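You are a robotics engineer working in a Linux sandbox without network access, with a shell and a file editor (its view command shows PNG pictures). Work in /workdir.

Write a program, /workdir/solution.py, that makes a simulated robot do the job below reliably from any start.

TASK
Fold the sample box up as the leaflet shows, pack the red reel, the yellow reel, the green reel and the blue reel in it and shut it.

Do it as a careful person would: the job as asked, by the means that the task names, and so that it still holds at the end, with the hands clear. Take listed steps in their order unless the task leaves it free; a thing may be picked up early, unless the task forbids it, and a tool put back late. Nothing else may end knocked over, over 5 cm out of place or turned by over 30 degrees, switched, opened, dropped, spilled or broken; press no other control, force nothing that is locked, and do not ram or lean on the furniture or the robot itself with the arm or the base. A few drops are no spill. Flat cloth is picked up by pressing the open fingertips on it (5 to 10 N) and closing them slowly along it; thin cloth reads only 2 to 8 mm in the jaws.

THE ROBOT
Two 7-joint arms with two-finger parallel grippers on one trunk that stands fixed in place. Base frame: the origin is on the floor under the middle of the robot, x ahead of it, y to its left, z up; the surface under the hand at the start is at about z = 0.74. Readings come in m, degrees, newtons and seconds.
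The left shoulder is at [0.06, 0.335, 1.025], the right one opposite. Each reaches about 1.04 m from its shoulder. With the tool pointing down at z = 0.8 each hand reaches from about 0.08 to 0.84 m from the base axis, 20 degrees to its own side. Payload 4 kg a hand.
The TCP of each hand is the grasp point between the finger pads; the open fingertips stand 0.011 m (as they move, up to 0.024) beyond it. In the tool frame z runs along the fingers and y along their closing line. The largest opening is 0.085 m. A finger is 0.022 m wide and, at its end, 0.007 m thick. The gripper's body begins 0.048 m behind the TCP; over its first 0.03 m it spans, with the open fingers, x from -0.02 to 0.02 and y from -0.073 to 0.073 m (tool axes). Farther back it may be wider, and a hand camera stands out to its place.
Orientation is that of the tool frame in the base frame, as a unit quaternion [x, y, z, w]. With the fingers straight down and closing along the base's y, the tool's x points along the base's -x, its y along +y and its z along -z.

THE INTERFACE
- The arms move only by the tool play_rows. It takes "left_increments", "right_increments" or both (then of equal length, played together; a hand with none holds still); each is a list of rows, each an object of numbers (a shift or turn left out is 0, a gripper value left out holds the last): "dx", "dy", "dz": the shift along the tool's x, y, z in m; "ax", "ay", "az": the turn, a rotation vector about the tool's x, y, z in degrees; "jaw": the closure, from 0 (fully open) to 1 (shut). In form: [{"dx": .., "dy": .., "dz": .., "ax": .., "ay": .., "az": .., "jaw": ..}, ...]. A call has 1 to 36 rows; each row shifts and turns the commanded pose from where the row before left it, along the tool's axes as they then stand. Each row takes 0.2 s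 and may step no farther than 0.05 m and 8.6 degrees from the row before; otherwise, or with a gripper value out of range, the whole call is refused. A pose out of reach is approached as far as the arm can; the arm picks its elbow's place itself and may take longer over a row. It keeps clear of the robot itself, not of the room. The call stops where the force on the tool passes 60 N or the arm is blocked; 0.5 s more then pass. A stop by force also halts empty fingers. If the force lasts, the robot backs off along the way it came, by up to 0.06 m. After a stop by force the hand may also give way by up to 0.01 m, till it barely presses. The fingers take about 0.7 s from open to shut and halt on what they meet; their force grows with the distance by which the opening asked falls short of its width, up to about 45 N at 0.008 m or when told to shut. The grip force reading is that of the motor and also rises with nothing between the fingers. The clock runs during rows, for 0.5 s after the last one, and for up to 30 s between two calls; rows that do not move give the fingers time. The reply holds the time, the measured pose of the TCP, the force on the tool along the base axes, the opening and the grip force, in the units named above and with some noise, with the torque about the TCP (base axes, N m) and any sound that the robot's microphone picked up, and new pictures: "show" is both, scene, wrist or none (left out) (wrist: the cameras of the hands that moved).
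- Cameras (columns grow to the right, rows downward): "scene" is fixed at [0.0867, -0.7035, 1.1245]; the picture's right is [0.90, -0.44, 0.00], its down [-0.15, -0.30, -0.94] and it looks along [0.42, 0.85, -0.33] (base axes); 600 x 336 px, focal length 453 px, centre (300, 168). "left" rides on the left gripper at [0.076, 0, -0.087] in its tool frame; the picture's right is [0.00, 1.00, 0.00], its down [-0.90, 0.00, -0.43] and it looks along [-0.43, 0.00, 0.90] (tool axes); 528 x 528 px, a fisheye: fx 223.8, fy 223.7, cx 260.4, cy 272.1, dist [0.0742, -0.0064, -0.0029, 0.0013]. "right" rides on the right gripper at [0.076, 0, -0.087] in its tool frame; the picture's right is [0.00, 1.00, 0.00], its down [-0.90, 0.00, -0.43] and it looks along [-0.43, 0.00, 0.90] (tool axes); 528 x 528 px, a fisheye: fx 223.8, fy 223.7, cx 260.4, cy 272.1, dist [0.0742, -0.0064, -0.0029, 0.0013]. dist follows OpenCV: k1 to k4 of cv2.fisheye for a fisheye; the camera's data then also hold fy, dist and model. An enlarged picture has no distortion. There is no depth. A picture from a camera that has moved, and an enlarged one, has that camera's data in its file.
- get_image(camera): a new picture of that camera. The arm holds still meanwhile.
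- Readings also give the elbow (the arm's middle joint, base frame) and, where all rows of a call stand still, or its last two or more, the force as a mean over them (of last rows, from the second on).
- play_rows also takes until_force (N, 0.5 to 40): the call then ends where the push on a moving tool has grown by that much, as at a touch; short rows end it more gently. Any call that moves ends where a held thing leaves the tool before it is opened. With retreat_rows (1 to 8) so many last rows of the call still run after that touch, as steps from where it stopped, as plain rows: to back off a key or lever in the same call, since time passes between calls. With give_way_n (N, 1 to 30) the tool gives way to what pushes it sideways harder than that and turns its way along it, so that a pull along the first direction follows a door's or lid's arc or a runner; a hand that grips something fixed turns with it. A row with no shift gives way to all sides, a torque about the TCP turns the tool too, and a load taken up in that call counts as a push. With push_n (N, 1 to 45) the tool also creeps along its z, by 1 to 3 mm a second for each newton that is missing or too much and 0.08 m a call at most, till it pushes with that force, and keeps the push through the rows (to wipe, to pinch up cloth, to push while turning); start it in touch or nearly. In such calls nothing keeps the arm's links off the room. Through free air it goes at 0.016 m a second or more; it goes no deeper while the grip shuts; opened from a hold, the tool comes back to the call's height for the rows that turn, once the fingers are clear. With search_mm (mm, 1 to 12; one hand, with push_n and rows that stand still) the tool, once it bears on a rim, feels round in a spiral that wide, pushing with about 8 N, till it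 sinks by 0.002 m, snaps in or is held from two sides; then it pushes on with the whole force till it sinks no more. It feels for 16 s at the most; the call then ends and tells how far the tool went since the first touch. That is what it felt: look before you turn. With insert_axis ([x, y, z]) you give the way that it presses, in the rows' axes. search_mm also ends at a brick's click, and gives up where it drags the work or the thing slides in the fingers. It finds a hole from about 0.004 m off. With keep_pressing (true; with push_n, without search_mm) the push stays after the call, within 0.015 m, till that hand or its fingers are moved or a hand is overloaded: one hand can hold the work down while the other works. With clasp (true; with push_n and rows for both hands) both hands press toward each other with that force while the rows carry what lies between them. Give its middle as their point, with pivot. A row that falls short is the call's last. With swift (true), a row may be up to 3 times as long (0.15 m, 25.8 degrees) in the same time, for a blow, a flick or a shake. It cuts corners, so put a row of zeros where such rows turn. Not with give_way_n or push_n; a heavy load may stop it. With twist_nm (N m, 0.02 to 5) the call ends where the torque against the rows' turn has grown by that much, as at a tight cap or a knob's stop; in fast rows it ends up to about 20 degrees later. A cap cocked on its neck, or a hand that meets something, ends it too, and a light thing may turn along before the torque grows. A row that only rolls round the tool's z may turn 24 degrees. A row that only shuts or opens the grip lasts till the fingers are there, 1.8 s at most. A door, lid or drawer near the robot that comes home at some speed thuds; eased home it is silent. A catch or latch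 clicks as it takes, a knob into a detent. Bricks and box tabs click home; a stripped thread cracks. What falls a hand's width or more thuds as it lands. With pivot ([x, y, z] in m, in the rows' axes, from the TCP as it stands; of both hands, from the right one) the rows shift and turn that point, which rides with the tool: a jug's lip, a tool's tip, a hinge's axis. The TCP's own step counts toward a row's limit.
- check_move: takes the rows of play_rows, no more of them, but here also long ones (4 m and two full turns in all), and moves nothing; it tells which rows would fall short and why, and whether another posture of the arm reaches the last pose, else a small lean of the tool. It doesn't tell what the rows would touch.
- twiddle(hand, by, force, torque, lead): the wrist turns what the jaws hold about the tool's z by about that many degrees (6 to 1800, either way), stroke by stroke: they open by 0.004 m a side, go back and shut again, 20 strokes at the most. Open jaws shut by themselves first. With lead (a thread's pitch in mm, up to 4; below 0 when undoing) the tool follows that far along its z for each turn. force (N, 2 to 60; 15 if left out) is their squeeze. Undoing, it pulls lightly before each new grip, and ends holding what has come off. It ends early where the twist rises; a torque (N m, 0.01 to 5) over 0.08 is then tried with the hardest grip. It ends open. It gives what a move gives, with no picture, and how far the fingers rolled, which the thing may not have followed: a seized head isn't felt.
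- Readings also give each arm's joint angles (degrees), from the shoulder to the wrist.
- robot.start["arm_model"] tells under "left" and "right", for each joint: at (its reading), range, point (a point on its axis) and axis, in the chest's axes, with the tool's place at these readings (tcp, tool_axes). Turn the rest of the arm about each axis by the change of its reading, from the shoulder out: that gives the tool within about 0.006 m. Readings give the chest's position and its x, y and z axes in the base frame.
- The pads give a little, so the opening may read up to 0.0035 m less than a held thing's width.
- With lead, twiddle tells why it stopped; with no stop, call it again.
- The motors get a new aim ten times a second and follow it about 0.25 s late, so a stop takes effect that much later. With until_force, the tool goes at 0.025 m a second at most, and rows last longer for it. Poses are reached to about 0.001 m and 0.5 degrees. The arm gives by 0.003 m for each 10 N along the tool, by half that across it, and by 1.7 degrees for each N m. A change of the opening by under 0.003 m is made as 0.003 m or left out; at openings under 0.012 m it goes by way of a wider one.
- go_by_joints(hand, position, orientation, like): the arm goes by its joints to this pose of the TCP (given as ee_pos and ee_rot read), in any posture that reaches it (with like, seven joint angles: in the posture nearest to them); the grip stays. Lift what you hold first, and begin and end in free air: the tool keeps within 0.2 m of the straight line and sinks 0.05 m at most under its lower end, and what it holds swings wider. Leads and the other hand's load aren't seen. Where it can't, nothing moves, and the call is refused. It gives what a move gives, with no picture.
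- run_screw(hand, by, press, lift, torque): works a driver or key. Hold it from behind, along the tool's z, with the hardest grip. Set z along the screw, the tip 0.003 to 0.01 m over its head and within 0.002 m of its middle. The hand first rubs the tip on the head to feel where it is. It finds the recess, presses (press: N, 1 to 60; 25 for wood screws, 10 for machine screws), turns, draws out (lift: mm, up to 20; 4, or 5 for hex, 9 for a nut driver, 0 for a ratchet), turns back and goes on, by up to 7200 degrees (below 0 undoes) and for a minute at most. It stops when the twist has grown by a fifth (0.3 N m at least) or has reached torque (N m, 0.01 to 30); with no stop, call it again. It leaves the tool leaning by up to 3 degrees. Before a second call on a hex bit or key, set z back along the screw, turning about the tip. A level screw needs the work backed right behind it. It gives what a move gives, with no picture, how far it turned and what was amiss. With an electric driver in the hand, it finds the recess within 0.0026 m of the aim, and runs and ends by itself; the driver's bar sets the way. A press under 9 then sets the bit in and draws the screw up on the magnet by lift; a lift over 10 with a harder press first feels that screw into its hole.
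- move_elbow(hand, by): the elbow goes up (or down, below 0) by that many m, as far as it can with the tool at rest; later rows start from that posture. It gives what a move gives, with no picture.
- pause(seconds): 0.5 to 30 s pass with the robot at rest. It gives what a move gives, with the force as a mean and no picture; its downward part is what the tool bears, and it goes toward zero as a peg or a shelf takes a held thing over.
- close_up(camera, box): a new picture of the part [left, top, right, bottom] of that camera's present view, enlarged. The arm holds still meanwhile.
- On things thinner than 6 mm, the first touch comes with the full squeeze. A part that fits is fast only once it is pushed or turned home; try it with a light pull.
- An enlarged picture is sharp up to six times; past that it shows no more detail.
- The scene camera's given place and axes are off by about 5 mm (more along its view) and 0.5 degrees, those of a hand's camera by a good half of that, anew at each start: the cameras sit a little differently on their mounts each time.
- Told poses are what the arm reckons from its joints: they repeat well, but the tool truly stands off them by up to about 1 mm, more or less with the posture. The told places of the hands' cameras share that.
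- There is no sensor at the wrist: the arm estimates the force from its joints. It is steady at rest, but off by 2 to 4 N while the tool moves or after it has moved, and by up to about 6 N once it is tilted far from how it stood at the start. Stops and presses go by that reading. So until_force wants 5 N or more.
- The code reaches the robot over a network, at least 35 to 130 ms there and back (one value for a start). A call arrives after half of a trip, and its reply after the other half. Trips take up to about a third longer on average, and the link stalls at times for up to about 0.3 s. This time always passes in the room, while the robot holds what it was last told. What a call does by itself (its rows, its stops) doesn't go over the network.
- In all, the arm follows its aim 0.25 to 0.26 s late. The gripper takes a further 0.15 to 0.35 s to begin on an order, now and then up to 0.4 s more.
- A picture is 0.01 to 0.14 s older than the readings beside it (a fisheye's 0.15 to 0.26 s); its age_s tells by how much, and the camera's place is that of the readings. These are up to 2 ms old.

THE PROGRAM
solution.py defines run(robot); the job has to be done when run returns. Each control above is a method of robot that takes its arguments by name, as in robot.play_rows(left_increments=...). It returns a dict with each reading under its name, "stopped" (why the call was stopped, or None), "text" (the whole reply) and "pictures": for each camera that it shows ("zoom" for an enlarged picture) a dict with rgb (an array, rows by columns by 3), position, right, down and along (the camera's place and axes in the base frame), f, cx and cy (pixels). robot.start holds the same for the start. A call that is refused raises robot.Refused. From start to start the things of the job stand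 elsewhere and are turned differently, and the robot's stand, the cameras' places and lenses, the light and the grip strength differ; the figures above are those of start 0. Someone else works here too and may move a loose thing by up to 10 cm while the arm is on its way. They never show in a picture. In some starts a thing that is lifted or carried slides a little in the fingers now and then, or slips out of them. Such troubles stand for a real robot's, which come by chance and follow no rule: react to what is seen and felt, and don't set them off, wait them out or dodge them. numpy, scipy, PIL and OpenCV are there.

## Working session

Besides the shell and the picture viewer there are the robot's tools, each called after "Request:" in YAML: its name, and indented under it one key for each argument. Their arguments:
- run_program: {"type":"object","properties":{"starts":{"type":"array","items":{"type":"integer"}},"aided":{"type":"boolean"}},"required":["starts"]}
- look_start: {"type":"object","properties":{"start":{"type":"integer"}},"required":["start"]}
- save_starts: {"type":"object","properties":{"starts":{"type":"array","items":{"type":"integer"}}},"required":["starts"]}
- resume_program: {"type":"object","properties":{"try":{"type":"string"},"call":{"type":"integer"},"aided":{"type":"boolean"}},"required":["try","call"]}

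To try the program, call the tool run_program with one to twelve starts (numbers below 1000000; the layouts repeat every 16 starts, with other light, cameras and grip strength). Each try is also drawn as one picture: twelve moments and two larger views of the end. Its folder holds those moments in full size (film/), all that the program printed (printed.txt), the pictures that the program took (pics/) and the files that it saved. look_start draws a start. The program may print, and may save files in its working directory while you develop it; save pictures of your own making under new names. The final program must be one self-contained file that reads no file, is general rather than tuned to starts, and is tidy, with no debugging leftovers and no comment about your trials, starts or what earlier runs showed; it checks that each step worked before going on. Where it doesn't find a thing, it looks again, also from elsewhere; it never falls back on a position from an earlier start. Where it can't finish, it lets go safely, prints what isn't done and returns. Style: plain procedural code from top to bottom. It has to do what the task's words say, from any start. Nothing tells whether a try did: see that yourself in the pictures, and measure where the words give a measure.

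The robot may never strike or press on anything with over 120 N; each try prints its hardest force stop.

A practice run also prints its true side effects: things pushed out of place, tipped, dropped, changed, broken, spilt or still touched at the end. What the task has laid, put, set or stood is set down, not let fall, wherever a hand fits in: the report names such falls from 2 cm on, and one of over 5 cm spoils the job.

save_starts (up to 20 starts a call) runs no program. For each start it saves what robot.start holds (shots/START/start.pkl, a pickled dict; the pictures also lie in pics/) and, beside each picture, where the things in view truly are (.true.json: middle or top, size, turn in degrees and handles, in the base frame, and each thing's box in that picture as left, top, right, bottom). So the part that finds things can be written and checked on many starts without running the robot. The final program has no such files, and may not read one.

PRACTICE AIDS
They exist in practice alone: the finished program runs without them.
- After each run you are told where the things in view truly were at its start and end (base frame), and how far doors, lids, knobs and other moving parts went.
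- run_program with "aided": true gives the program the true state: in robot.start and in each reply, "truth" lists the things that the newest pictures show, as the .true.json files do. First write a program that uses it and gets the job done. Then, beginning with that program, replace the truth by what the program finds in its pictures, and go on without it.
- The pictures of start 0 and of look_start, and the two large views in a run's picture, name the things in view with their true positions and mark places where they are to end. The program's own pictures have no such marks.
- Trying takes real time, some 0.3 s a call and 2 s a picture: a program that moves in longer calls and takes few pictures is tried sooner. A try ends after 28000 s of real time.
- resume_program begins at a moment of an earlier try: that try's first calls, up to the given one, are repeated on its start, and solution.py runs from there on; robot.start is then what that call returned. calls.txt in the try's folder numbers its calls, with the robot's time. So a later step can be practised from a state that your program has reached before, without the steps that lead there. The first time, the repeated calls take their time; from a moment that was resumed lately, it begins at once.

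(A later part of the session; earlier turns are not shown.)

Request:
run_program:
  starts: [30,27,25,24,21,29,32,36]
  aided: true

```text
start 30: the program ran to its end; ended at 888 s after 393 calls; force stops 0; side effects: none; picture: runs/067_start30/film.png
truly, at the start (base frame, m): sample box middle [0.411, 0.006, 0.741], turned -8.0 degrees; red reel middle [0.723, 0.3, 0.751], turned -128.0 degrees; sample box inside top [0.411, 0.008, 0.743], turned -8.0 degrees; yellow reel middle [0.642, 0.123, 0.751], turned 61.0 degrees; green reel middle [0.624, 0.026, 0.751], turned -130.0 degrees; blue reel middle [0.598, -0.073, 0.751], turned 12.0 degrees; sample box lid middle [0.442, 0.23, 0.741], turned to 0.0 degrees (shut 90.0, open 0.0); sample box right lid wing middle [0.542, 0.219, 0.741], turned to 0.0 degrees (shut 90.0, open 0.0); sample box right front ear middle [0.504, -0.126, 0.741], turned to -0.0 degrees (shut 90.0, open 0.0); sample box lid flap middle [0.457, 0.335, 0.741], turned to 0.0 degrees (shut 90.0, open 0.0); alcohol bottle middle [0.375, -0.295, 0.783], turned -90.0 degrees; sample box back wall middle [0.427, 0.121, 0.741], turned to -0.0 degrees (shut 90.0, open 0.0); sample box inner wall middle [0.387, -0.162, 0.741], turned to 0.0 degrees (shut 90.0, open 0.0); sample box wall top middle [0.391, -0.136, 0.741], turned to -0.0 degrees (shut 90.0, open 0.0); sample box left lid wing middle [0.343, 0.247, 0.741], turned to 0.0 degrees (shut 90.0, open 0.0); sample box front wall middle [0.394, -0.109, 0.741], turned to -0.0 degrees (shut 90.0, open 0.0)
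truly, at the end (base frame, m): sample box middle [0.405, -0.033, 0.741], turned -8.0 degrees; sample box inside top [0.405, -0.031, 0.743], turned -8.0 degrees; alcohol bottle middle [0.375, -0.295, 0.783], turned -90.0 degrees; sample box left lid wing middle [0.326, -0.017, 0.77], turned to 94.1 degrees (shut 90.0, open 0.0); sample box lid middle [0.406, -0.026, 0.789], turned to 93.1 degrees (shut 90.0, open 0.0); sample box left side middle [0.32, -0.02, 0.766], turned to 89.7 degrees (shut 90.0, open 0.0); sample box back wall middle [0.419, 0.059, 0.766], turned to 87.4 degrees (shut 90.0, open 0.0); needle case middle [0.375, -0.365, 0.775], turned -90.0 degrees; sample box wall top middle [0.392, -0.121, 0.79], turned to 90.3 degrees (shut 90.0, open 0.0); grease pot middle [0.31, -0.329, 0.763], turned -90.0 degrees; sample box front wall middle [0.392, -0.124, 0.766], turned to 89.4 degrees (shut 90.0, open 0.0); sample box lid flap middle [0.394, -0.112, 0.768], turned to 86.6 degrees (shut 90.0, open 0.0); sample box inner wall middle [0.393, -0.117, 0.766], turned to 88.8 degrees (shut 90.0, open 0.0); oil dropper middle [0.375, -0.43, 0.779], turned -90.0 degrees; sample box right side middle [0.491, -0.046, 0.766], turned to 90.7 degrees (shut 90.0, open 0.0); nozzle tube middle [0.31, -0.401, 0.77], turned -90.0 degrees
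truly, parts that move: sample box lid turns from 90 (shut) to 0 (open) degrees: 0 at the start, -1.1 to 93.1 on the way, 93.1 at the end; sample box right lid wing turns from 90 (shut) to 0 (open) degrees: 0 at the start, 0 to 158.9 on the way, 94.8 at the end; sample box right front ear turns from 90 (shut) to 0 (open) degrees: -0 at the start, -68.1 to 145.7 on the way, 89.6 at the end; sample box lid flap turns from 90 (shut) to 0 (open) degrees: 0 at the start, 0 to 130 on the way, 86.6 at the end; sample box back wall turns from 90 (shut) to 0 (open) degrees: -0 at the start, -0.2 to 87.4 on the way, 87.4 at the end; sample box inner wall turns from 90 (shut) to 0 (open) degrees: 0 at the start, 0 to 108.7 on the way, 88.8 at the end; sample box wall top turns from 90 (shut) to 0 (open) degrees: -0 at the start, -0 to 98.4 on the way, 90.3 at the end; sample box left lid wing turns from 90 (shut) to 0 (open) degrees: 0 at the start, 0 to 158 on the way, 94.1 at the end
The box is folded, packed and shut.

start 27: the program ran to its end; ended at 913 s after 395 calls; force stops 0; side effects: none; picture: runs/067_start27/film.png
truly, at the start (base frame, m): sample box middle [0.427, -0.003, 0.741], turned -13.0 degrees; red reel middle [0.669, 0.228, 0.751], turned 28.0 degrees; sample box inside top [0.427, -0.002, 0.743], turned -13.0 degrees; yellow reel middle [0.731, 0.089, 0.751], turned 81.0 degrees; green reel middle [0.586, -0.145, 0.751], turned -167.0 degrees; blue reel middle [0.753, -0.197, 0.751], turned -29.0 degrees; sample box lid middle [0.48, 0.217, 0.741], turned to 0.0 degrees (shut 90.0, open 0.0); sample box right lid wing middle [0.578, 0.197, 0.741], turned to 0.0 degrees (shut 90.0, open 0.0); sample box lid flap middle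 [0.504, 0.32, 0.741], turned to 0.0 degrees (shut 90.0, open 0.0); sample box left lid wing middle [0.382, 0.243, 0.741], turned to 0.0 degrees (shut 90.0, open 0.0); sample box back wall middle [0.454, 0.109, 0.741], turned to -0.0 degrees (shut 90.0, open 0.0); sample box right back ear middle [0.561, 0.083, 0.741], turned to 0.0 degrees (shut 90.0, open 0.0); sample box left back ear middle [0.346, 0.134, 0.741], turned to 0.0 degrees (shut 90.0, open 0.0); alcohol bottle middle [0.425, -0.345, 0.783], turned -90.0 degrees; sample box inner wall middle [0.387, -0.169, 0.741], turned to 0.0 degrees (shut 90.0, open 0.0); sample box wall top middle [0.394, -0.142, 0.741], turned to -0.0 degrees (shut 90.0, open 0.0)
truly, at the end (base frame, m): sample box middle [0.414, -0.058, 0.741], turned -14.0 degrees; sample box inside top [0.414, -0.057, 0.743], turned -14.0 degrees; alcohol bottle middle [0.425, -0.345, 0.783], turned -90.0 degrees; sample box left lid wing middle [0.336, -0.034, 0.769], turned to 93.4 degrees (shut 90.0, open 0.0); sample box lid middle [0.416, -0.051, 0.788], turned to 93.5 degrees (shut 90.0, open 0.0); sample box left side middle [0.33, -0.037, 0.766], turned to 89.6 degrees (shut 90.0, open 0.0); sample box back wall middle [0.436, 0.032, 0.766], turned to 87.4 degrees (shut 90.0, open 0.0); grease pot middle [0.36, -0.379, 0.763], turned -90.0 degrees; needle case middle [0.425, -0.415, 0.775], turned -90.0 degrees; sample box wall top middle [0.392, -0.144, 0.79], turned to 89.2 degrees (shut 90.0, open 0.0); sample box front wall middle [0.391, -0.147, 0.766], turned to 89.4 degrees (shut 90.0, open 0.0); sample box lid flap middle [0.394, -0.136, 0.767], turned to 86.2 degrees (shut 90.0, open 0.0); sample box inner wall middle [0.393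, -0.14, 0.766], turned to 89.9 degrees (shut 90.0, open 0.0); sample box right lid wing middle [0.492, -0.074, 0.769], turned to 95.9 degrees (shut 90.0, open 0.0); nozzle tube middle [0.36, -0.451, 0.77], turned -90.0 degrees; sample box right side middle [0.498, -0.079, 0.766], turned to 89.8 degrees (shut 90.0, open 0.0)
truly, parts that move: sample box lid turns from 90 (shut) to 0 (open) degrees: 0 at the start, -1.1 to 93.5 on the way, 93.5 at the end; sample box right lid wing turns from 90 (shut) to 0 (open) degrees: 0 at the start, 0 to 160.8 on the way, 95.9 at the end; sample box lid flap turns from 90 (shut) to 0 (open) degrees: 0 at the start, 0 to 127.8 on the way, 86.2 at the end; sample box left lid wing turns from 90 (shut) to 0 (open) degrees: 0 at the start, 0 to 156.7 on the way, 93.4 at the end; sample box back wall turns from 90 (shut) to 0 (open) degrees: -0 at the start, -0.2 to 90.5 on the way, 87.4 at the end; sample box right back ear turns from 90 (shut) to 0 (open) degrees: 0 at the start, -48.7 to 144.6 on the way, 89.4 at the end; sample box left back ear turns from 90 (shut) to 0 (open) degrees: 0 at the start, -28.5 to 145.9 on the way, 89.4 at the end; sample box inner wall turns from 90 (shut) to 0 (open) degrees: 0 at the start, 0 to 110.3 on the way, 89.9 at the end
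The box is folded, packed and shut.

start 25: the program ran to its end; ended at 909 s after 404 calls; force stops 0; side effects: none; picture: runs/067_start25/film.png
truly, at the start (base frame, m): sample box middle [0.435, -0.053, 0.741], turned 30.0 degrees; red reel middle [0.658, 0.192, 0.751], turned -110.0 degrees; sample box inside top [0.434, -0.052, 0.743], turned 30.0 degrees; yellow reel middle [0.7, 0.026, 0.751], turned -130.0 degrees; green reel middle [0.721, -0.059, 0.751], turned -78.0 degrees; blue reel middle [0.715, -0.171, 0.751], turned -72.0 degrees; sample box wall top middle [0.507, -0.177, 0.741], turned to -0.0 degrees (shut 90.0, open 0.0); sample box inner wall middle [0.521, -0.2, 0.741], turned to -0.0 degrees (shut 90.0, open 0.0); sample box front wall middle [0.494, -0.153, 0.741], turned to -0.0 degrees (shut 90.0, open 0.0); sample box left front ear middle [0.399, -0.211, 0.741], turned to -0.0 degrees (shut 90.0, open 0.0); sample box right front ear middle [0.59, -0.099, 0.741], turned to -0.0 degrees (shut 90.0, open 0.0); alcohol bottle middle [0.425, -0.345, 0.783], turned -90.0 degrees; sample box right back ear middle [0.473, 0.102, 0.741], turned to 0.0 degrees (shut 90.0, open 0.0); sample box right lid wing middle [0.406, 0.195, 0.741], turned to 0.0 degrees (shut 90.0, open 0.0); sample box left side middle [0.34, -0.109, 0.741], turned to 0.0 degrees (shut 90.0, open 0.0); sample box right side middle [0.531, 0.002, 0.741], turned to 0.0 degrees (shut 90.0, open 0.0)
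truly, at the end (base frame, m): sample box middle [0.463, -0.104, 0.741], turned 30.0 degrees; sample box inside top [0.462, -0.103, 0.743], turned 30.0 degrees; sample box left lid wing middle [0.39, -0.14, 0.768], turned to 93.6 degrees (shut 90.0, open 0.0); sample box lid middle [0.459, -0.098, 0.787], turned to 94.3 degrees (shut 90.0, open 0.0); sample box left side middle [0.388, -0.146, 0.766], turned to 91.2 degrees (shut 90.0, open 0.0); sample box back wall middle [0.417, -0.023, 0.766], turned to 87.5 degrees (shut 90.0, open 0.0); sample box wall top middle [0.506, -0.181, 0.79], turned to 89.7 degrees (shut 90.0, open 0.0); sample box front wall middle [0.508, -0.184, 0.766], turned to 89.4 degrees (shut 90.0, open 0.0); sample box inner wall middle [0.504, -0.178, 0.766], turned to 89.4 degrees (shut 90.0, open 0.0); sample box lid flap middle [0.502, -0.174, 0.764], turned to 85.4 degrees (shut 90.0, open 0.0); teal caddy middle [0.595, -0.415, 0.753], turned -90.0 degrees; sample box right lid wing middle [0.53, -0.06, 0.768], turned to 95.3 degrees (shut 90.0, open 0.0); sample box right side middle [0.538, -0.061, 0.766], turned to 90.6 degrees (shut 90.0, open 0.0); alcohol bottle middle [0.425, -0.345, 0.783], turned -90.0 degrees; needle case middle [0.425, -0.415, 0.775], turned -90.0 degrees; grease pot middle [0.36, -0.379, 0.763], turned -90.0 degrees
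truly, parts that move: sample box wall top turns from 90 (shut) to 0 (open) degrees: -0 at the start, -0 to 99 on the way, 89.7 at the end; sample box inner wall turns from 90 (shut) to 0 (open) degrees: -0 at the start, -0 to 109.7 on the way, 89.4 at the end; sample box front wall turns from 90 (shut) to 0 (open) degrees: -0 at the start, -0 to 90.6 on the way, 89.4 at the end; sample box left front ear turns from 90 (shut) to 0 (open) degrees: -0 at the start, -65.6 to 147.8 on the way, 89.6 at the end; sample box right front ear turns from 90 (shut) to 0 (open) degrees: -0 at the start, -68 to 147.2 on the way, 89.6 at the end; sample box right back ear turns from 90 (shut) to 0 (open) degrees: 0 at the start, -68 to 144.7 on the way, 89.5 at the end; sample box right lid wing turns from 90 (shut) to 0 (open) degrees: 0 at the start, 0 to 159.7 on the way, 95.3 at the end; sample box left side turns from 90 (shut) to 0 (open) degrees: 0 at the start, 0 to 156.8 on the way, 91.2 at the end
The box is folded, packed and shut.

start 24: the program ran to its end; ended at 899 s after 390 calls; force stops 0; side effects: none; picture: runs/067_start24/film.png
truly, at the start (base frame, m): sample box middle [0.376, -0.035, 0.741], turned 5.0 degrees; red reel middle [0.639, 0.201, 0.751], turned 100.0 degrees; sample box inside top [0.376, -0.033, 0.743], turned 5.0 degrees; yellow reel middle [0.58, -0.24, 0.751], turned -127.0 degrees; green reel middle [0.609, -0.018, 0.751], turned -164.0 degrees; blue reel middle [0.589, -0.099, 0.751], turned 11.0 degrees; teal caddy middle [0.545, -0.465, 0.753], turned -90.0 degrees; alcohol bottle middle [0.375, -0.395, 0.783], turned -90.0 degrees; sample box right back ear middle [0.476, 0.09, 0.741], turned to 0.0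 degrees (shut 90.0, open 0.0); sample box right lid wing middle [0.457, 0.203, 0.741], turned to 0.0 degrees (shut 90.0, open 0.0); needle case middle [0.375, -0.465, 0.775], turned -90.0 degrees; sample box back wall middle [0.366, 0.081, 0.741], turned to -0.0 degrees (shut 90.0, open 0.0); sample box lid middle [0.357, 0.191, 0.741], turned to 0.0 degrees (shut 90.0, open 0.0); sample box right side middle [0.487, -0.025, 0.741], turned to 0.0 degrees (shut 90.0, open 0.0); oil dropper middle [0.375, -0.53, 0.779], turned -90.0 degrees; sample box right front ear middle [0.497, -0.142, 0.741], turned to -0.0 degrees (shut 90.0, open 0.0)
truly, at the end (base frame, m): sample box middle [0.377, -0.032, 0.741], turned 5.0 degrees; sample box inside top [0.377, -0.031, 0.743], turned 5.0 degrees; sample box lid middle [0.376, -0.025, 0.786], turned to 94.6 degrees (shut 90.0, open 0.0); sample box left lid wing middle [0.296, -0.035, 0.767], turned to 94.0 degrees (shut 90.0, open 0.0); sample box left side middle [0.291, -0.04, 0.766], turned to 89.7 degrees (shut 90.0, open 0.0); sample box wall top middle [0.385, -0.121, 0.789], turned to 91.0 degrees (shut 90.0, open 0.0); sample box front wall middle [0.385, -0.124, 0.766], turned to 89.4 degrees (shut 90.0, open 0.0); sample box inner wall middle [0.385, -0.117, 0.766], turned to 88.1 degrees (shut 90.0, open 0.0); alcohol bottle middle [0.375, -0.395, 0.783], turned -90.0 degrees; sample box lid flap middle [0.384, -0.112, 0.763], turned to 85.1 degrees (shut 90.0, open 0.0); sample box right lid wing middle [0.456, -0.021, 0.767], turned to 96.0 degrees (shut 90.0, open 0.0); sample box right side middle [0.463, -0.025, 0.766], turned to 91.1 degrees (shut 90.0, open 0.0); needle case middle [0.375, -0.465,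 0.775], turned -90.0 degrees; grease pot middle [0.31, -0.429, 0.763], turned -90.0 degrees; teal caddy middle [0.545, -0.465, 0.753], turned -90.0 degrees; nozzle tube middle [0.31, -0.501, 0.77], turned -90.0 degrees
truly, parts that move: sample box right back ear turns from 90 (shut) to 0 (open) degrees: 0 at the start, -68.4 to 145.6 on the way, 89.5 at the end; sample box right lid wing turns from 90 (shut) to 0 (open) degrees: 0 at the start, 0 to 163.2 on the way, 96 at the end; sample box back wall turns from 90 (shut) to 0 (open) degrees: -0 at the start, -0.2 to 90.5 on the way, 87.5 at the end; sample box lid turns from 90 (shut) to 0 (open) degrees: 0 at the start, -1.2 to 94.6 on the way, 94.6 at the end; sample box right side turns from 90 (shut) to 0 (open) degrees: 0 at the start, 0 to 157.7 on the way, 91.1 at the end; sample box right front ear turns from 90 (shut) to 0 (open) degrees: -0 at the start, -68.5 to 147.3 on the way, 89.6 at the end; sample box inner wall turns from 90 (shut) to 0 (open) degrees: 0 at the start, 0 to 109.1 on the way, 88.1 at the end; sample box wall top turns from 90 (shut) to 0 (open) degrees: -0 at the start, -0 to 98.6 on the way, 91 at the end
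The box is folded, packed and shut.

start 21: the program ran to its end; ended at 948 s after 407 calls; force stops 0; side effects: none; picture: runs/067_start21/film.png
truly, at the start (base frame, m): sample box middle [0.366, -0.037, 0.741], turned 16.0 degrees; red reel middle [0.567, 0.166, 0.751], turned 114.0 degrees; sample box inside top [0.366, -0.035, 0.743], turned 16.0 degrees; yellow reel middle [0.554, 0.064, 0.751], turned -102.0 degrees; green reel middle [0.567, -0.015, 0.751], turned 8.0 degrees; blue reel middle [0.587, -0.146, 0.751], turned -19.0 degrees; sample box right front ear middle [0.505, -0.12, 0.741], turned to -0.0 degrees (shut 90.0, open 0.0); sample box inner wall middle [0.413, -0.201, 0.741], turned to 0.0 degrees (shut 90.0, open 0.0); sample box wall top middle [0.406, -0.175, 0.741], turned to -0.0 degrees (shut 90.0, open 0.0); sample box front wall middle [0.398, -0.148, 0.741], turned to -0.0 degrees (shut 90.0, open 0.0); sample box right back ear middle [0.441, 0.104, 0.741], turned to 0.0 degrees (shut 90.0, open 0.0); sample box right lid wing middle [0.4, 0.211, 0.741], turned to 0.0 degrees (shut 90.0, open 0.0); sample box right side middle [0.473, -0.007, 0.741], turned to 0.0 degrees (shut 90.0, open 0.0); alcohol bottle middle [0.325, -0.345, 0.783], turned -90.0 degrees; teal caddy middle [0.495, -0.415, 0.753], turned -90.0 degrees; sample box left front ear middle [0.292, -0.18, 0.741], turned to -0.0 degrees (shut 90.0, open 0.0)
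truly, at the end (base frame, m): sample box middle [0.389, -0.112, 0.741], turned 16.0 degrees; sample box inside top [0.388, -0.111, 0.743], turned 16.0 degrees; sample box left lid wing middle [0.31, -0.13, 0.768], turned to 93.3 degrees (shut 90.0, open 0.0); sample box lid middle [0.387, -0.106, 0.787], turned to 94.2 degrees (shut 90.0, open 0.0); sample box left side middle [0.306, -0.136, 0.766], turned to 90.2 degrees (shut 90.0, open 0.0); sample box back wall middle [0.364, -0.023, 0.766], turned to 87.5 degrees (shut 90.0, open 0.0); sample box wall top middle [0.413, -0.198, 0.79], turned to 90.4 degrees (shut 90.0, open 0.0); teal caddy middle [0.495, -0.415, 0.753], turned -90.0 degrees; sample box front wall middle [0.414, -0.201, 0.766], turned to 89.4 degrees (shut 90.0, open 0.0); sample box inner wall middle [0.412, -0.194, 0.766], turned to 88.8 degrees (shut 90.0, open 0.0); sample box lid flap middle [0.411, -0.19, 0.765], turned to 85.5 degrees (shut 90.0, open 0.0); sample box right lid wing middle [0.465, -0.086, 0.768], turned to 95.9 degrees (shut 90.0, open 0.0); alcohol bottle middle [0.325, -0.345, 0.783], turned -90.0 degrees; sample box right side middle [0.472, -0.089, 0.766], turned to 89.7 degrees (shut 90.0, open 0.0); needle case middle [0.325, -0.415, 0.775], turned -90.0 degrees; oil dropper middle [0.325, -0.48, 0.779], turned -90.0 degrees
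truly, parts that move: sample box right front ear turns from 90 (shut) to 0 (open) degrees: -0 at the start, -40.5 to 147.6 on the way, 89.6 at the end; sample box inner wall turns from 90 (shut) to 0 (open) degrees: 0 at the start, 0 to 108.9 on the way, 88.8 at the end; sample box wall top turns from 90 (shut) to 0 (open) degrees: -0 at the start, -0 to 98.2 on the way, 90.4 at the end; sample box front wall turns from 90 (shut) to 0 (open) degrees: -0 at the start, -0 to 90.5 on the way, 89.4 at the end; sample box right back ear turns from 90 (shut) to 0 (open) degrees: 0 at the start, -40.4 to 143.5 on the way, 89.4 at the end; sample box right lid wing turns from 90 (shut) to 0 (open) degrees: 0 at the start, 0 to 160.6 on the way, 95.9 at the end; sample box right side turns from 90 (shut) to 0 (open) degrees: 0 at the start, 0 to 149.8 on the way, 89.7 at the end; sample box left front ear turns from 90 (shut) to 0 (open) degrees: -0 at the start, -50.8 to 147 on the way, 89.6 at the end
setback: the red reel is not where it was
The box is folded, packed and shut.

start 29: the program ran to its end; ended at 897 s after 383 calls; force stops 0; side effects: none; picture: runs/067_start29/film.png
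truly, at the start (base frame, m): sample box middle [0.357, -0.071, 0.741], turned -11.0 degrees; red reel middle [0.63, 0.213, 0.751], turned 51.0 degrees; sample box inside top [0.358, -0.069, 0.743], turned -11.0 degrees; yellow reel middle [0.615, 0.057, 0.751], turned -60.0 degrees; green reel middle [0.518, 0.276, 0.751], turned 33.0 degrees; blue reel middle [0.633, -0.038, 0.751], turned 104.0 degrees; sample box lid flap middle [0.42, 0.255, 0.741], turned to 0.0 degrees (shut 90.0, open 0.0); sample box right lid wing middle [0.5, 0.135, 0.741], turned to 0.0 degrees (shut 90.0, open 0.0); sample box lid middle [0.4, 0.151, 0.741], turned to 0.0 degrees (shut 90.0, open 0.0); sample box right front ear middle [0.444, -0.207, 0.741], turned to -0.0 degrees (shut 90.0, open 0.0); sample box right side middle [0.466, -0.092, 0.741], turned to 0.0 degrees (shut 90.0, open 0.0); sample box front wall middle [0.336, -0.185, 0.741], turned to -0.0 degrees (shut 90.0, open 0.0); sample box right back ear middle [0.488, 0.021, 0.741], turned to 0.0 degrees (shut 90.0, open 0.0); sample box wall top middle [0.33, -0.211, 0.741], turned to -0.0 degrees (shut 90.0, open 0.0); sample box left lid wing middle [0.302, 0.173, 0.741], turned to 0.0 degrees (shut 90.0, open 0.0); sample box inner wall middle [0.325, -0.238, 0.741], turned to 0.0 degrees (shut 90.0, open 0.0)
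truly, at the end (base frame, m): sample box middle [0.361, -0.07, 0.741], turned -11.0 degrees; sample box inside top [0.361, -0.068, 0.743], turned -11.0 degrees; sample box left lid wing middle [0.282, -0.05, 0.77], turned to 93.2 degrees (shut 90.0, open 0.0); sample box lid middle [0.362, -0.063, 0.789], turned to 92.9 degrees (shut 90.0, open 0.0); alcohol bottle middle [0.325, -0.345, 0.783], turned -90.0 degrees; sample box left side middle [0.276, -0.053, 0.766], turned to 91.2 degrees (shut 90.0, open 0.0); sample box back wall middle [0.378, 0.022, 0.766], turned to 87.4 degrees (shut 90.0, open 0.0); needle case middle [0.325, -0.415, 0.775], turned -90.0 degrees; sample box wall top middle [0.344, -0.156, 0.789], turned to 91.6 degrees (shut 90.0, open 0.0); grease pot middle [0.26, -0.379, 0.763], turned -90.0 degrees; sample box front wall middle [0.344, -0.16, 0.766], turned to 89.4 degrees (shut 90.0, open 0.0); sample box lid flap middle [0.346, -0.148, 0.769], turned to 86.7 degrees (shut 90.0, open 0.0); sample box inner wall middle [0.345, -0.153, 0.766], turned to 87.6 degrees (shut 90.0, open 0.0); sample box right lid wing middle [0.44, -0.081, 0.77], turned to 96.0 degrees (shut 90.0, open 0.0); sample box right side middle [0.446, -0.086, 0.766], turned to 90.4 degrees (shut 90.0, open 0.0); oil dropper middle [0.325, -0.48, 0.779], turned -90.0 degrees
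truly, parts that move: sample box lid flap turns from 90 (shut) to 0 (open) degrees: 0 at the start, 0 to 126.8 on the way, 86.7 at the end; sample box right lid wing turns from 90 (shut) to 0 (open) degrees: 0 at the start, 0 to 161.4 on the way, 96 at the end; sample box lid turns from 90 (shut) to 0 (open) degrees: 0 at the start, -1.3 to 92.9 on the way, 92.9 at the end; sample box right front ear turns from 90 (shut) to 0 (open) degrees: -0 at the start, -60.4 to 146.8 on the way, 89.6 at the end; sample box right side turns from 90 (shut) to 0 (open) degrees: 0 at the start, 0 to 155.2 on the way, 90.4 at the end; sample box front wall turns from 90 (shut) to 0 (open) degrees: -0 at the start, -0.1 to 90.5 on the way, 89.4 at the end; sample box right back ear turns from 90 (shut) to 0 (open) degrees: 0 at the start, -60.4 to 146.3 on the way, 89.4 at the end; sample box wall top turns from 90 (shut) to 0 (open) degrees: -0 at the start, -0 to 98.9 on the way, 91.6 at the end
The box is folded, packed and shut.

start 32: the program ran to its end; ended at 884 s after 388 calls; force stops 0; side effects: none; picture: runs/067_start32/film.png
truly, at the start (base frame, m): sample box middle [0.367, -0.054, 0.741], turned 9.0 degrees; red reel middle [0.508, 0.183, 0.751], turned 90.0 degrees; sample box inside top [0.366, -0.052, 0.743], turned 9.0 degrees; yellow reel middle [0.581, 0.046, 0.751], turned -98.0 degrees; green reel middle [0.58, -0.049, 0.751], turned 155.0 degrees; blue reel middle [0.583, -0.174, 0.751], turned 90.0 degrees; alcohol bottle middle [0.325, -0.345, 0.783], turned -90.0 degrees; sample box right lid wing middle [0.428, 0.189, 0.741], turned to 0.0 degrees (shut 90.0, open 0.0); sample box inner wall middle [0.394, -0.222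, 0.741], turned to 0.0 degrees (shut 90.0, open 0.0); sample box wall top middle [0.39, -0.195, 0.741], turned to -0.0 degrees (shut 90.0, open 0.0); sample box right front ear middle [0.495, -0.152, 0.741], turned to -0.0 degrees (shut 90.0, open 0.0); sample box front wall middle [0.385, -0.168, 0.741], turned to -0.0 degrees (shut 90.0, open 0.0); teal caddy middle [0.495, -0.415, 0.753], turned -90.0 degrees; sample box right back ear middle [0.457, 0.078, 0.741], turned to 0.0 degrees (shut 90.0, open 0.0); needle case middle [0.325, -0.415, 0.775], turned -90.0 degrees; sample box lid middle [0.33, 0.169, 0.741], turned to 0.0 degrees (shut 90.0, open 0.0)
truly, at the end (base frame, m): sample box middle [0.368, -0.062, 0.741], turned 9.0 degrees; sample box inside top [0.367, -0.06, 0.743], turned 9.0 degrees; sample box left lid wing middle [0.288, -0.07, 0.769], turned to 94.5 degrees (shut 90.0, open 0.0); sample box lid middle [0.367, -0.055, 0.788], turned to 93.8 degrees (shut 90.0, open 0.0); sample box left side middle [0.282, -0.076, 0.766], turned to 89.8 degrees (shut 90.0, open 0.0); sample box back wall middle [0.353, 0.03, 0.766], turned to 87.5 degrees (shut 90.0, open 0.0); sample box wall top middle [0.382, -0.149, 0.789], turned to 90.6 degrees (shut 90.0, open 0.0); alcohol bottle middle [0.325, -0.345, 0.783], turned -90.0 degrees; sample box front wall middle [0.383, -0.152, 0.766], turned to 89.4 degrees (shut 90.0, open 0.0); sample box lid flap middle [0.381, -0.141, 0.766], turned to 85.9 degrees (shut 90.0, open 0.0); sample box inner wall middle [0.382, -0.145, 0.766], turned to 88.5 degrees (shut 90.0, open 0.0); sample box right lid wing middle [0.446, -0.044, 0.769], turned to 95.2 degrees (shut 90.0, open 0.0); teal caddy middle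 [0.495, -0.415, 0.753], turned -90.0 degrees; sample box right side middle [0.453, -0.048, 0.766], turned to 90.9 degrees (shut 90.0, open 0.0); needle case middle [0.325, -0.415, 0.775], turned -90.0 degrees; grease pot middle [0.26, -0.379, 0.763], turned -90.0 degrees
truly, parts that move: sample box right lid wing turns from 90 (shut) to 0 (open) degrees: 0 at the start, 0 to 159.5 on the way, 95.2 at the end; sample box inner wall turns from 90 (shut) to 0 (open) degrees: 0 at the start, 0 to 108.9 on the way, 88.5 at the end; sample box wall top turns from 90 (shut) to 0 (open) degrees: -0 at the start, -0 to 98.6 on the way, 90.6 at the end; sample box right front ear turns from 90 (shut) to 0 (open) degrees: -0 at the start, -59.6 to 147.1 on the way, 89.6 at the end; sample box front wall turns from 90 (shut) to 0 (open) degrees: -0 at the start, -0.1 to 90.5 on the way, 89.4 at the end; sample box right back ear turns from 90 (shut) to 0 (open) degrees: 0 at the start, -59.6 to 145.6 on the way, 89.5 at the end; sample box lid turns from 90 (shut) to 0 (open) degrees: 0 at the start, -1.2 to 93.8 on the way, 93.8 at the end; sample box back wall turns from 90 (shut) to 0 (open) degrees: -0 at the start, -0.2 to 90.5 on the way, 87.5 at the end
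The box is folded, packed and shut.

start 36: the program ran to its end; ended at 981 s after 422 calls; force stops 0; side effects: none; picture: runs/067_start36/film.png
truly, at the start (base frame, m): sample box middle [0.389, -0.105, 0.741], turned 13.0 degrees; red reel middle [0.565, 0.143, 0.751], turned -115.0 degrees; sample box inside top [0.389, -0.104, 0.743], turned 13.0 degrees; yellow reel middle [0.671, 0.136, 0.751], turned 32.0 degrees; green reel middle [0.614, 0.029, 0.751], turned -52.0 degrees; blue reel middle [0.622, -0.132, 0.751], turned -41.0 degrees; sample box right front ear middle [0.523, -0.195, 0.741], turned to -0.0 degrees (shut 90.0, open 0.0); sample box wall top middle [0.421, -0.245, 0.741], turned to -0.0 degrees (shut 90.0, open 0.0); sample box inner wall middle [0.427, -0.271, 0.741], turned to 0.0 degrees (shut 90.0, open 0.0); sample box front wall middle [0.415, -0.218, 0.741], turned to -0.0 degrees (shut 90.0, open 0.0); alcohol bottle middle [0.375, -0.395, 0.783], turned -90.0 degrees; sample box right side middle [0.497, -0.081, 0.741], turned to 0.0 degrees (shut 90.0, open 0.0); sample box left front ear middle [0.308, -0.244, 0.741], turned to -0.0 degrees (shut 90.0, open 0.0); needle case middle [0.375, -0.465, 0.775], turned -90.0 degrees; sample box left side middle [0.281, -0.13, 0.741], turned to 0.0 degrees (shut 90.0, open 0.0); teal caddy middle [0.545, -0.465, 0.753], turned -90.0 degrees
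truly, at the end (base frame, m): sample box middle [0.391, -0.102, 0.741], turned 13.0 degrees; sample box inside top [0.391, -0.1, 0.743], turned 13.0 degrees; sample box left lid wing middle [0.312, -0.116, 0.769], turned to 94.2 degrees (shut 90.0, open 0.0); sample box lid middle [0.39, -0.095, 0.787], turned to 93.9 degrees (shut 90.0, open 0.0); sample box left side middle [0.307, -0.121, 0.766], turned to 89.7 degrees (shut 90.0, open 0.0); sample box back wall middle [0.37, -0.011, 0.766], turned to 87.5 degrees (shut 90.0, open 0.0); sample box wall top middle [0.411, -0.188, 0.79], turned to 90.3 degrees (shut 90.0, open 0.0); alcohol bottle middle [0.375, -0.395, 0.783], turned -90.0 degrees; sample box left front ear middle [0.355, -0.201, 0.766], turned to 89.6 degrees (shut 90.0, open 0.0); sample box front wall middle [0.412, -0.191, 0.766], turned to 89.4 degrees (shut 90.0, open 0.0); sample box inner wall middle [0.41, -0.184, 0.766], turned to 88.8 degrees (shut 90.0, open 0.0); sample box lid flap middle [0.409, -0.18, 0.766], turned to 85.8 degrees (shut 90.0, open 0.0); sample box right lid wing middle [0.468, -0.079, 0.769], turned to 95.7 degrees (shut 90.0, open 0.0); sample box right side middle [0.475, -0.082, 0.766], turned to 90.7 degrees (shut 90.0, open 0.0); teal caddy middle [0.545, -0.465, 0.753], turned -90.0 degrees; needle case middle [0.375, -0.465, 0.775], turned -90.0 degrees
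truly, parts that move: sample box right front ear turns from 90 (shut) to 0 (open) degrees: -0 at the start, -62.6 to 147.9 on the way, 89.6 at the end; sample box wall top turns from 90 (shut) to 0 (open) degrees: -0 at the start, -0 to 98.3 on the way, 90.3 at the end; sample box inner wall turns from 90 (shut) to 0 (open) degrees: 0 at the start, 0 to 108.9 on the way, 88.8 at the end; sample box front wall turns from 90 (shut) to 0 (open) degrees: -0 at the start, -0.1 to 90.5 on the way, 89.4 at the end; sample box right side turns from 90 (shut) to 0 (open) degrees: 0 at the start, 0 to 156 on the way, 90.7 at the end; sample box left front ear turns from 90 (shut) to 0 (open) degrees: -0 at the start, -40.7 to 145.4 on the way, 89.6 at the end; sample box left side turns from 90 (shut) to 0 (open) degrees: 0 at the start, 0 to 149.7 on the way, 89.7 at the end; sample box lid turns from 90 (shut) to 0 (open) degrees: 0 at the start, -3.6 to 93.9 on the way, 93.9 at the end
setback: the red reel is not where it was
The box is folded, packed and shut.
```

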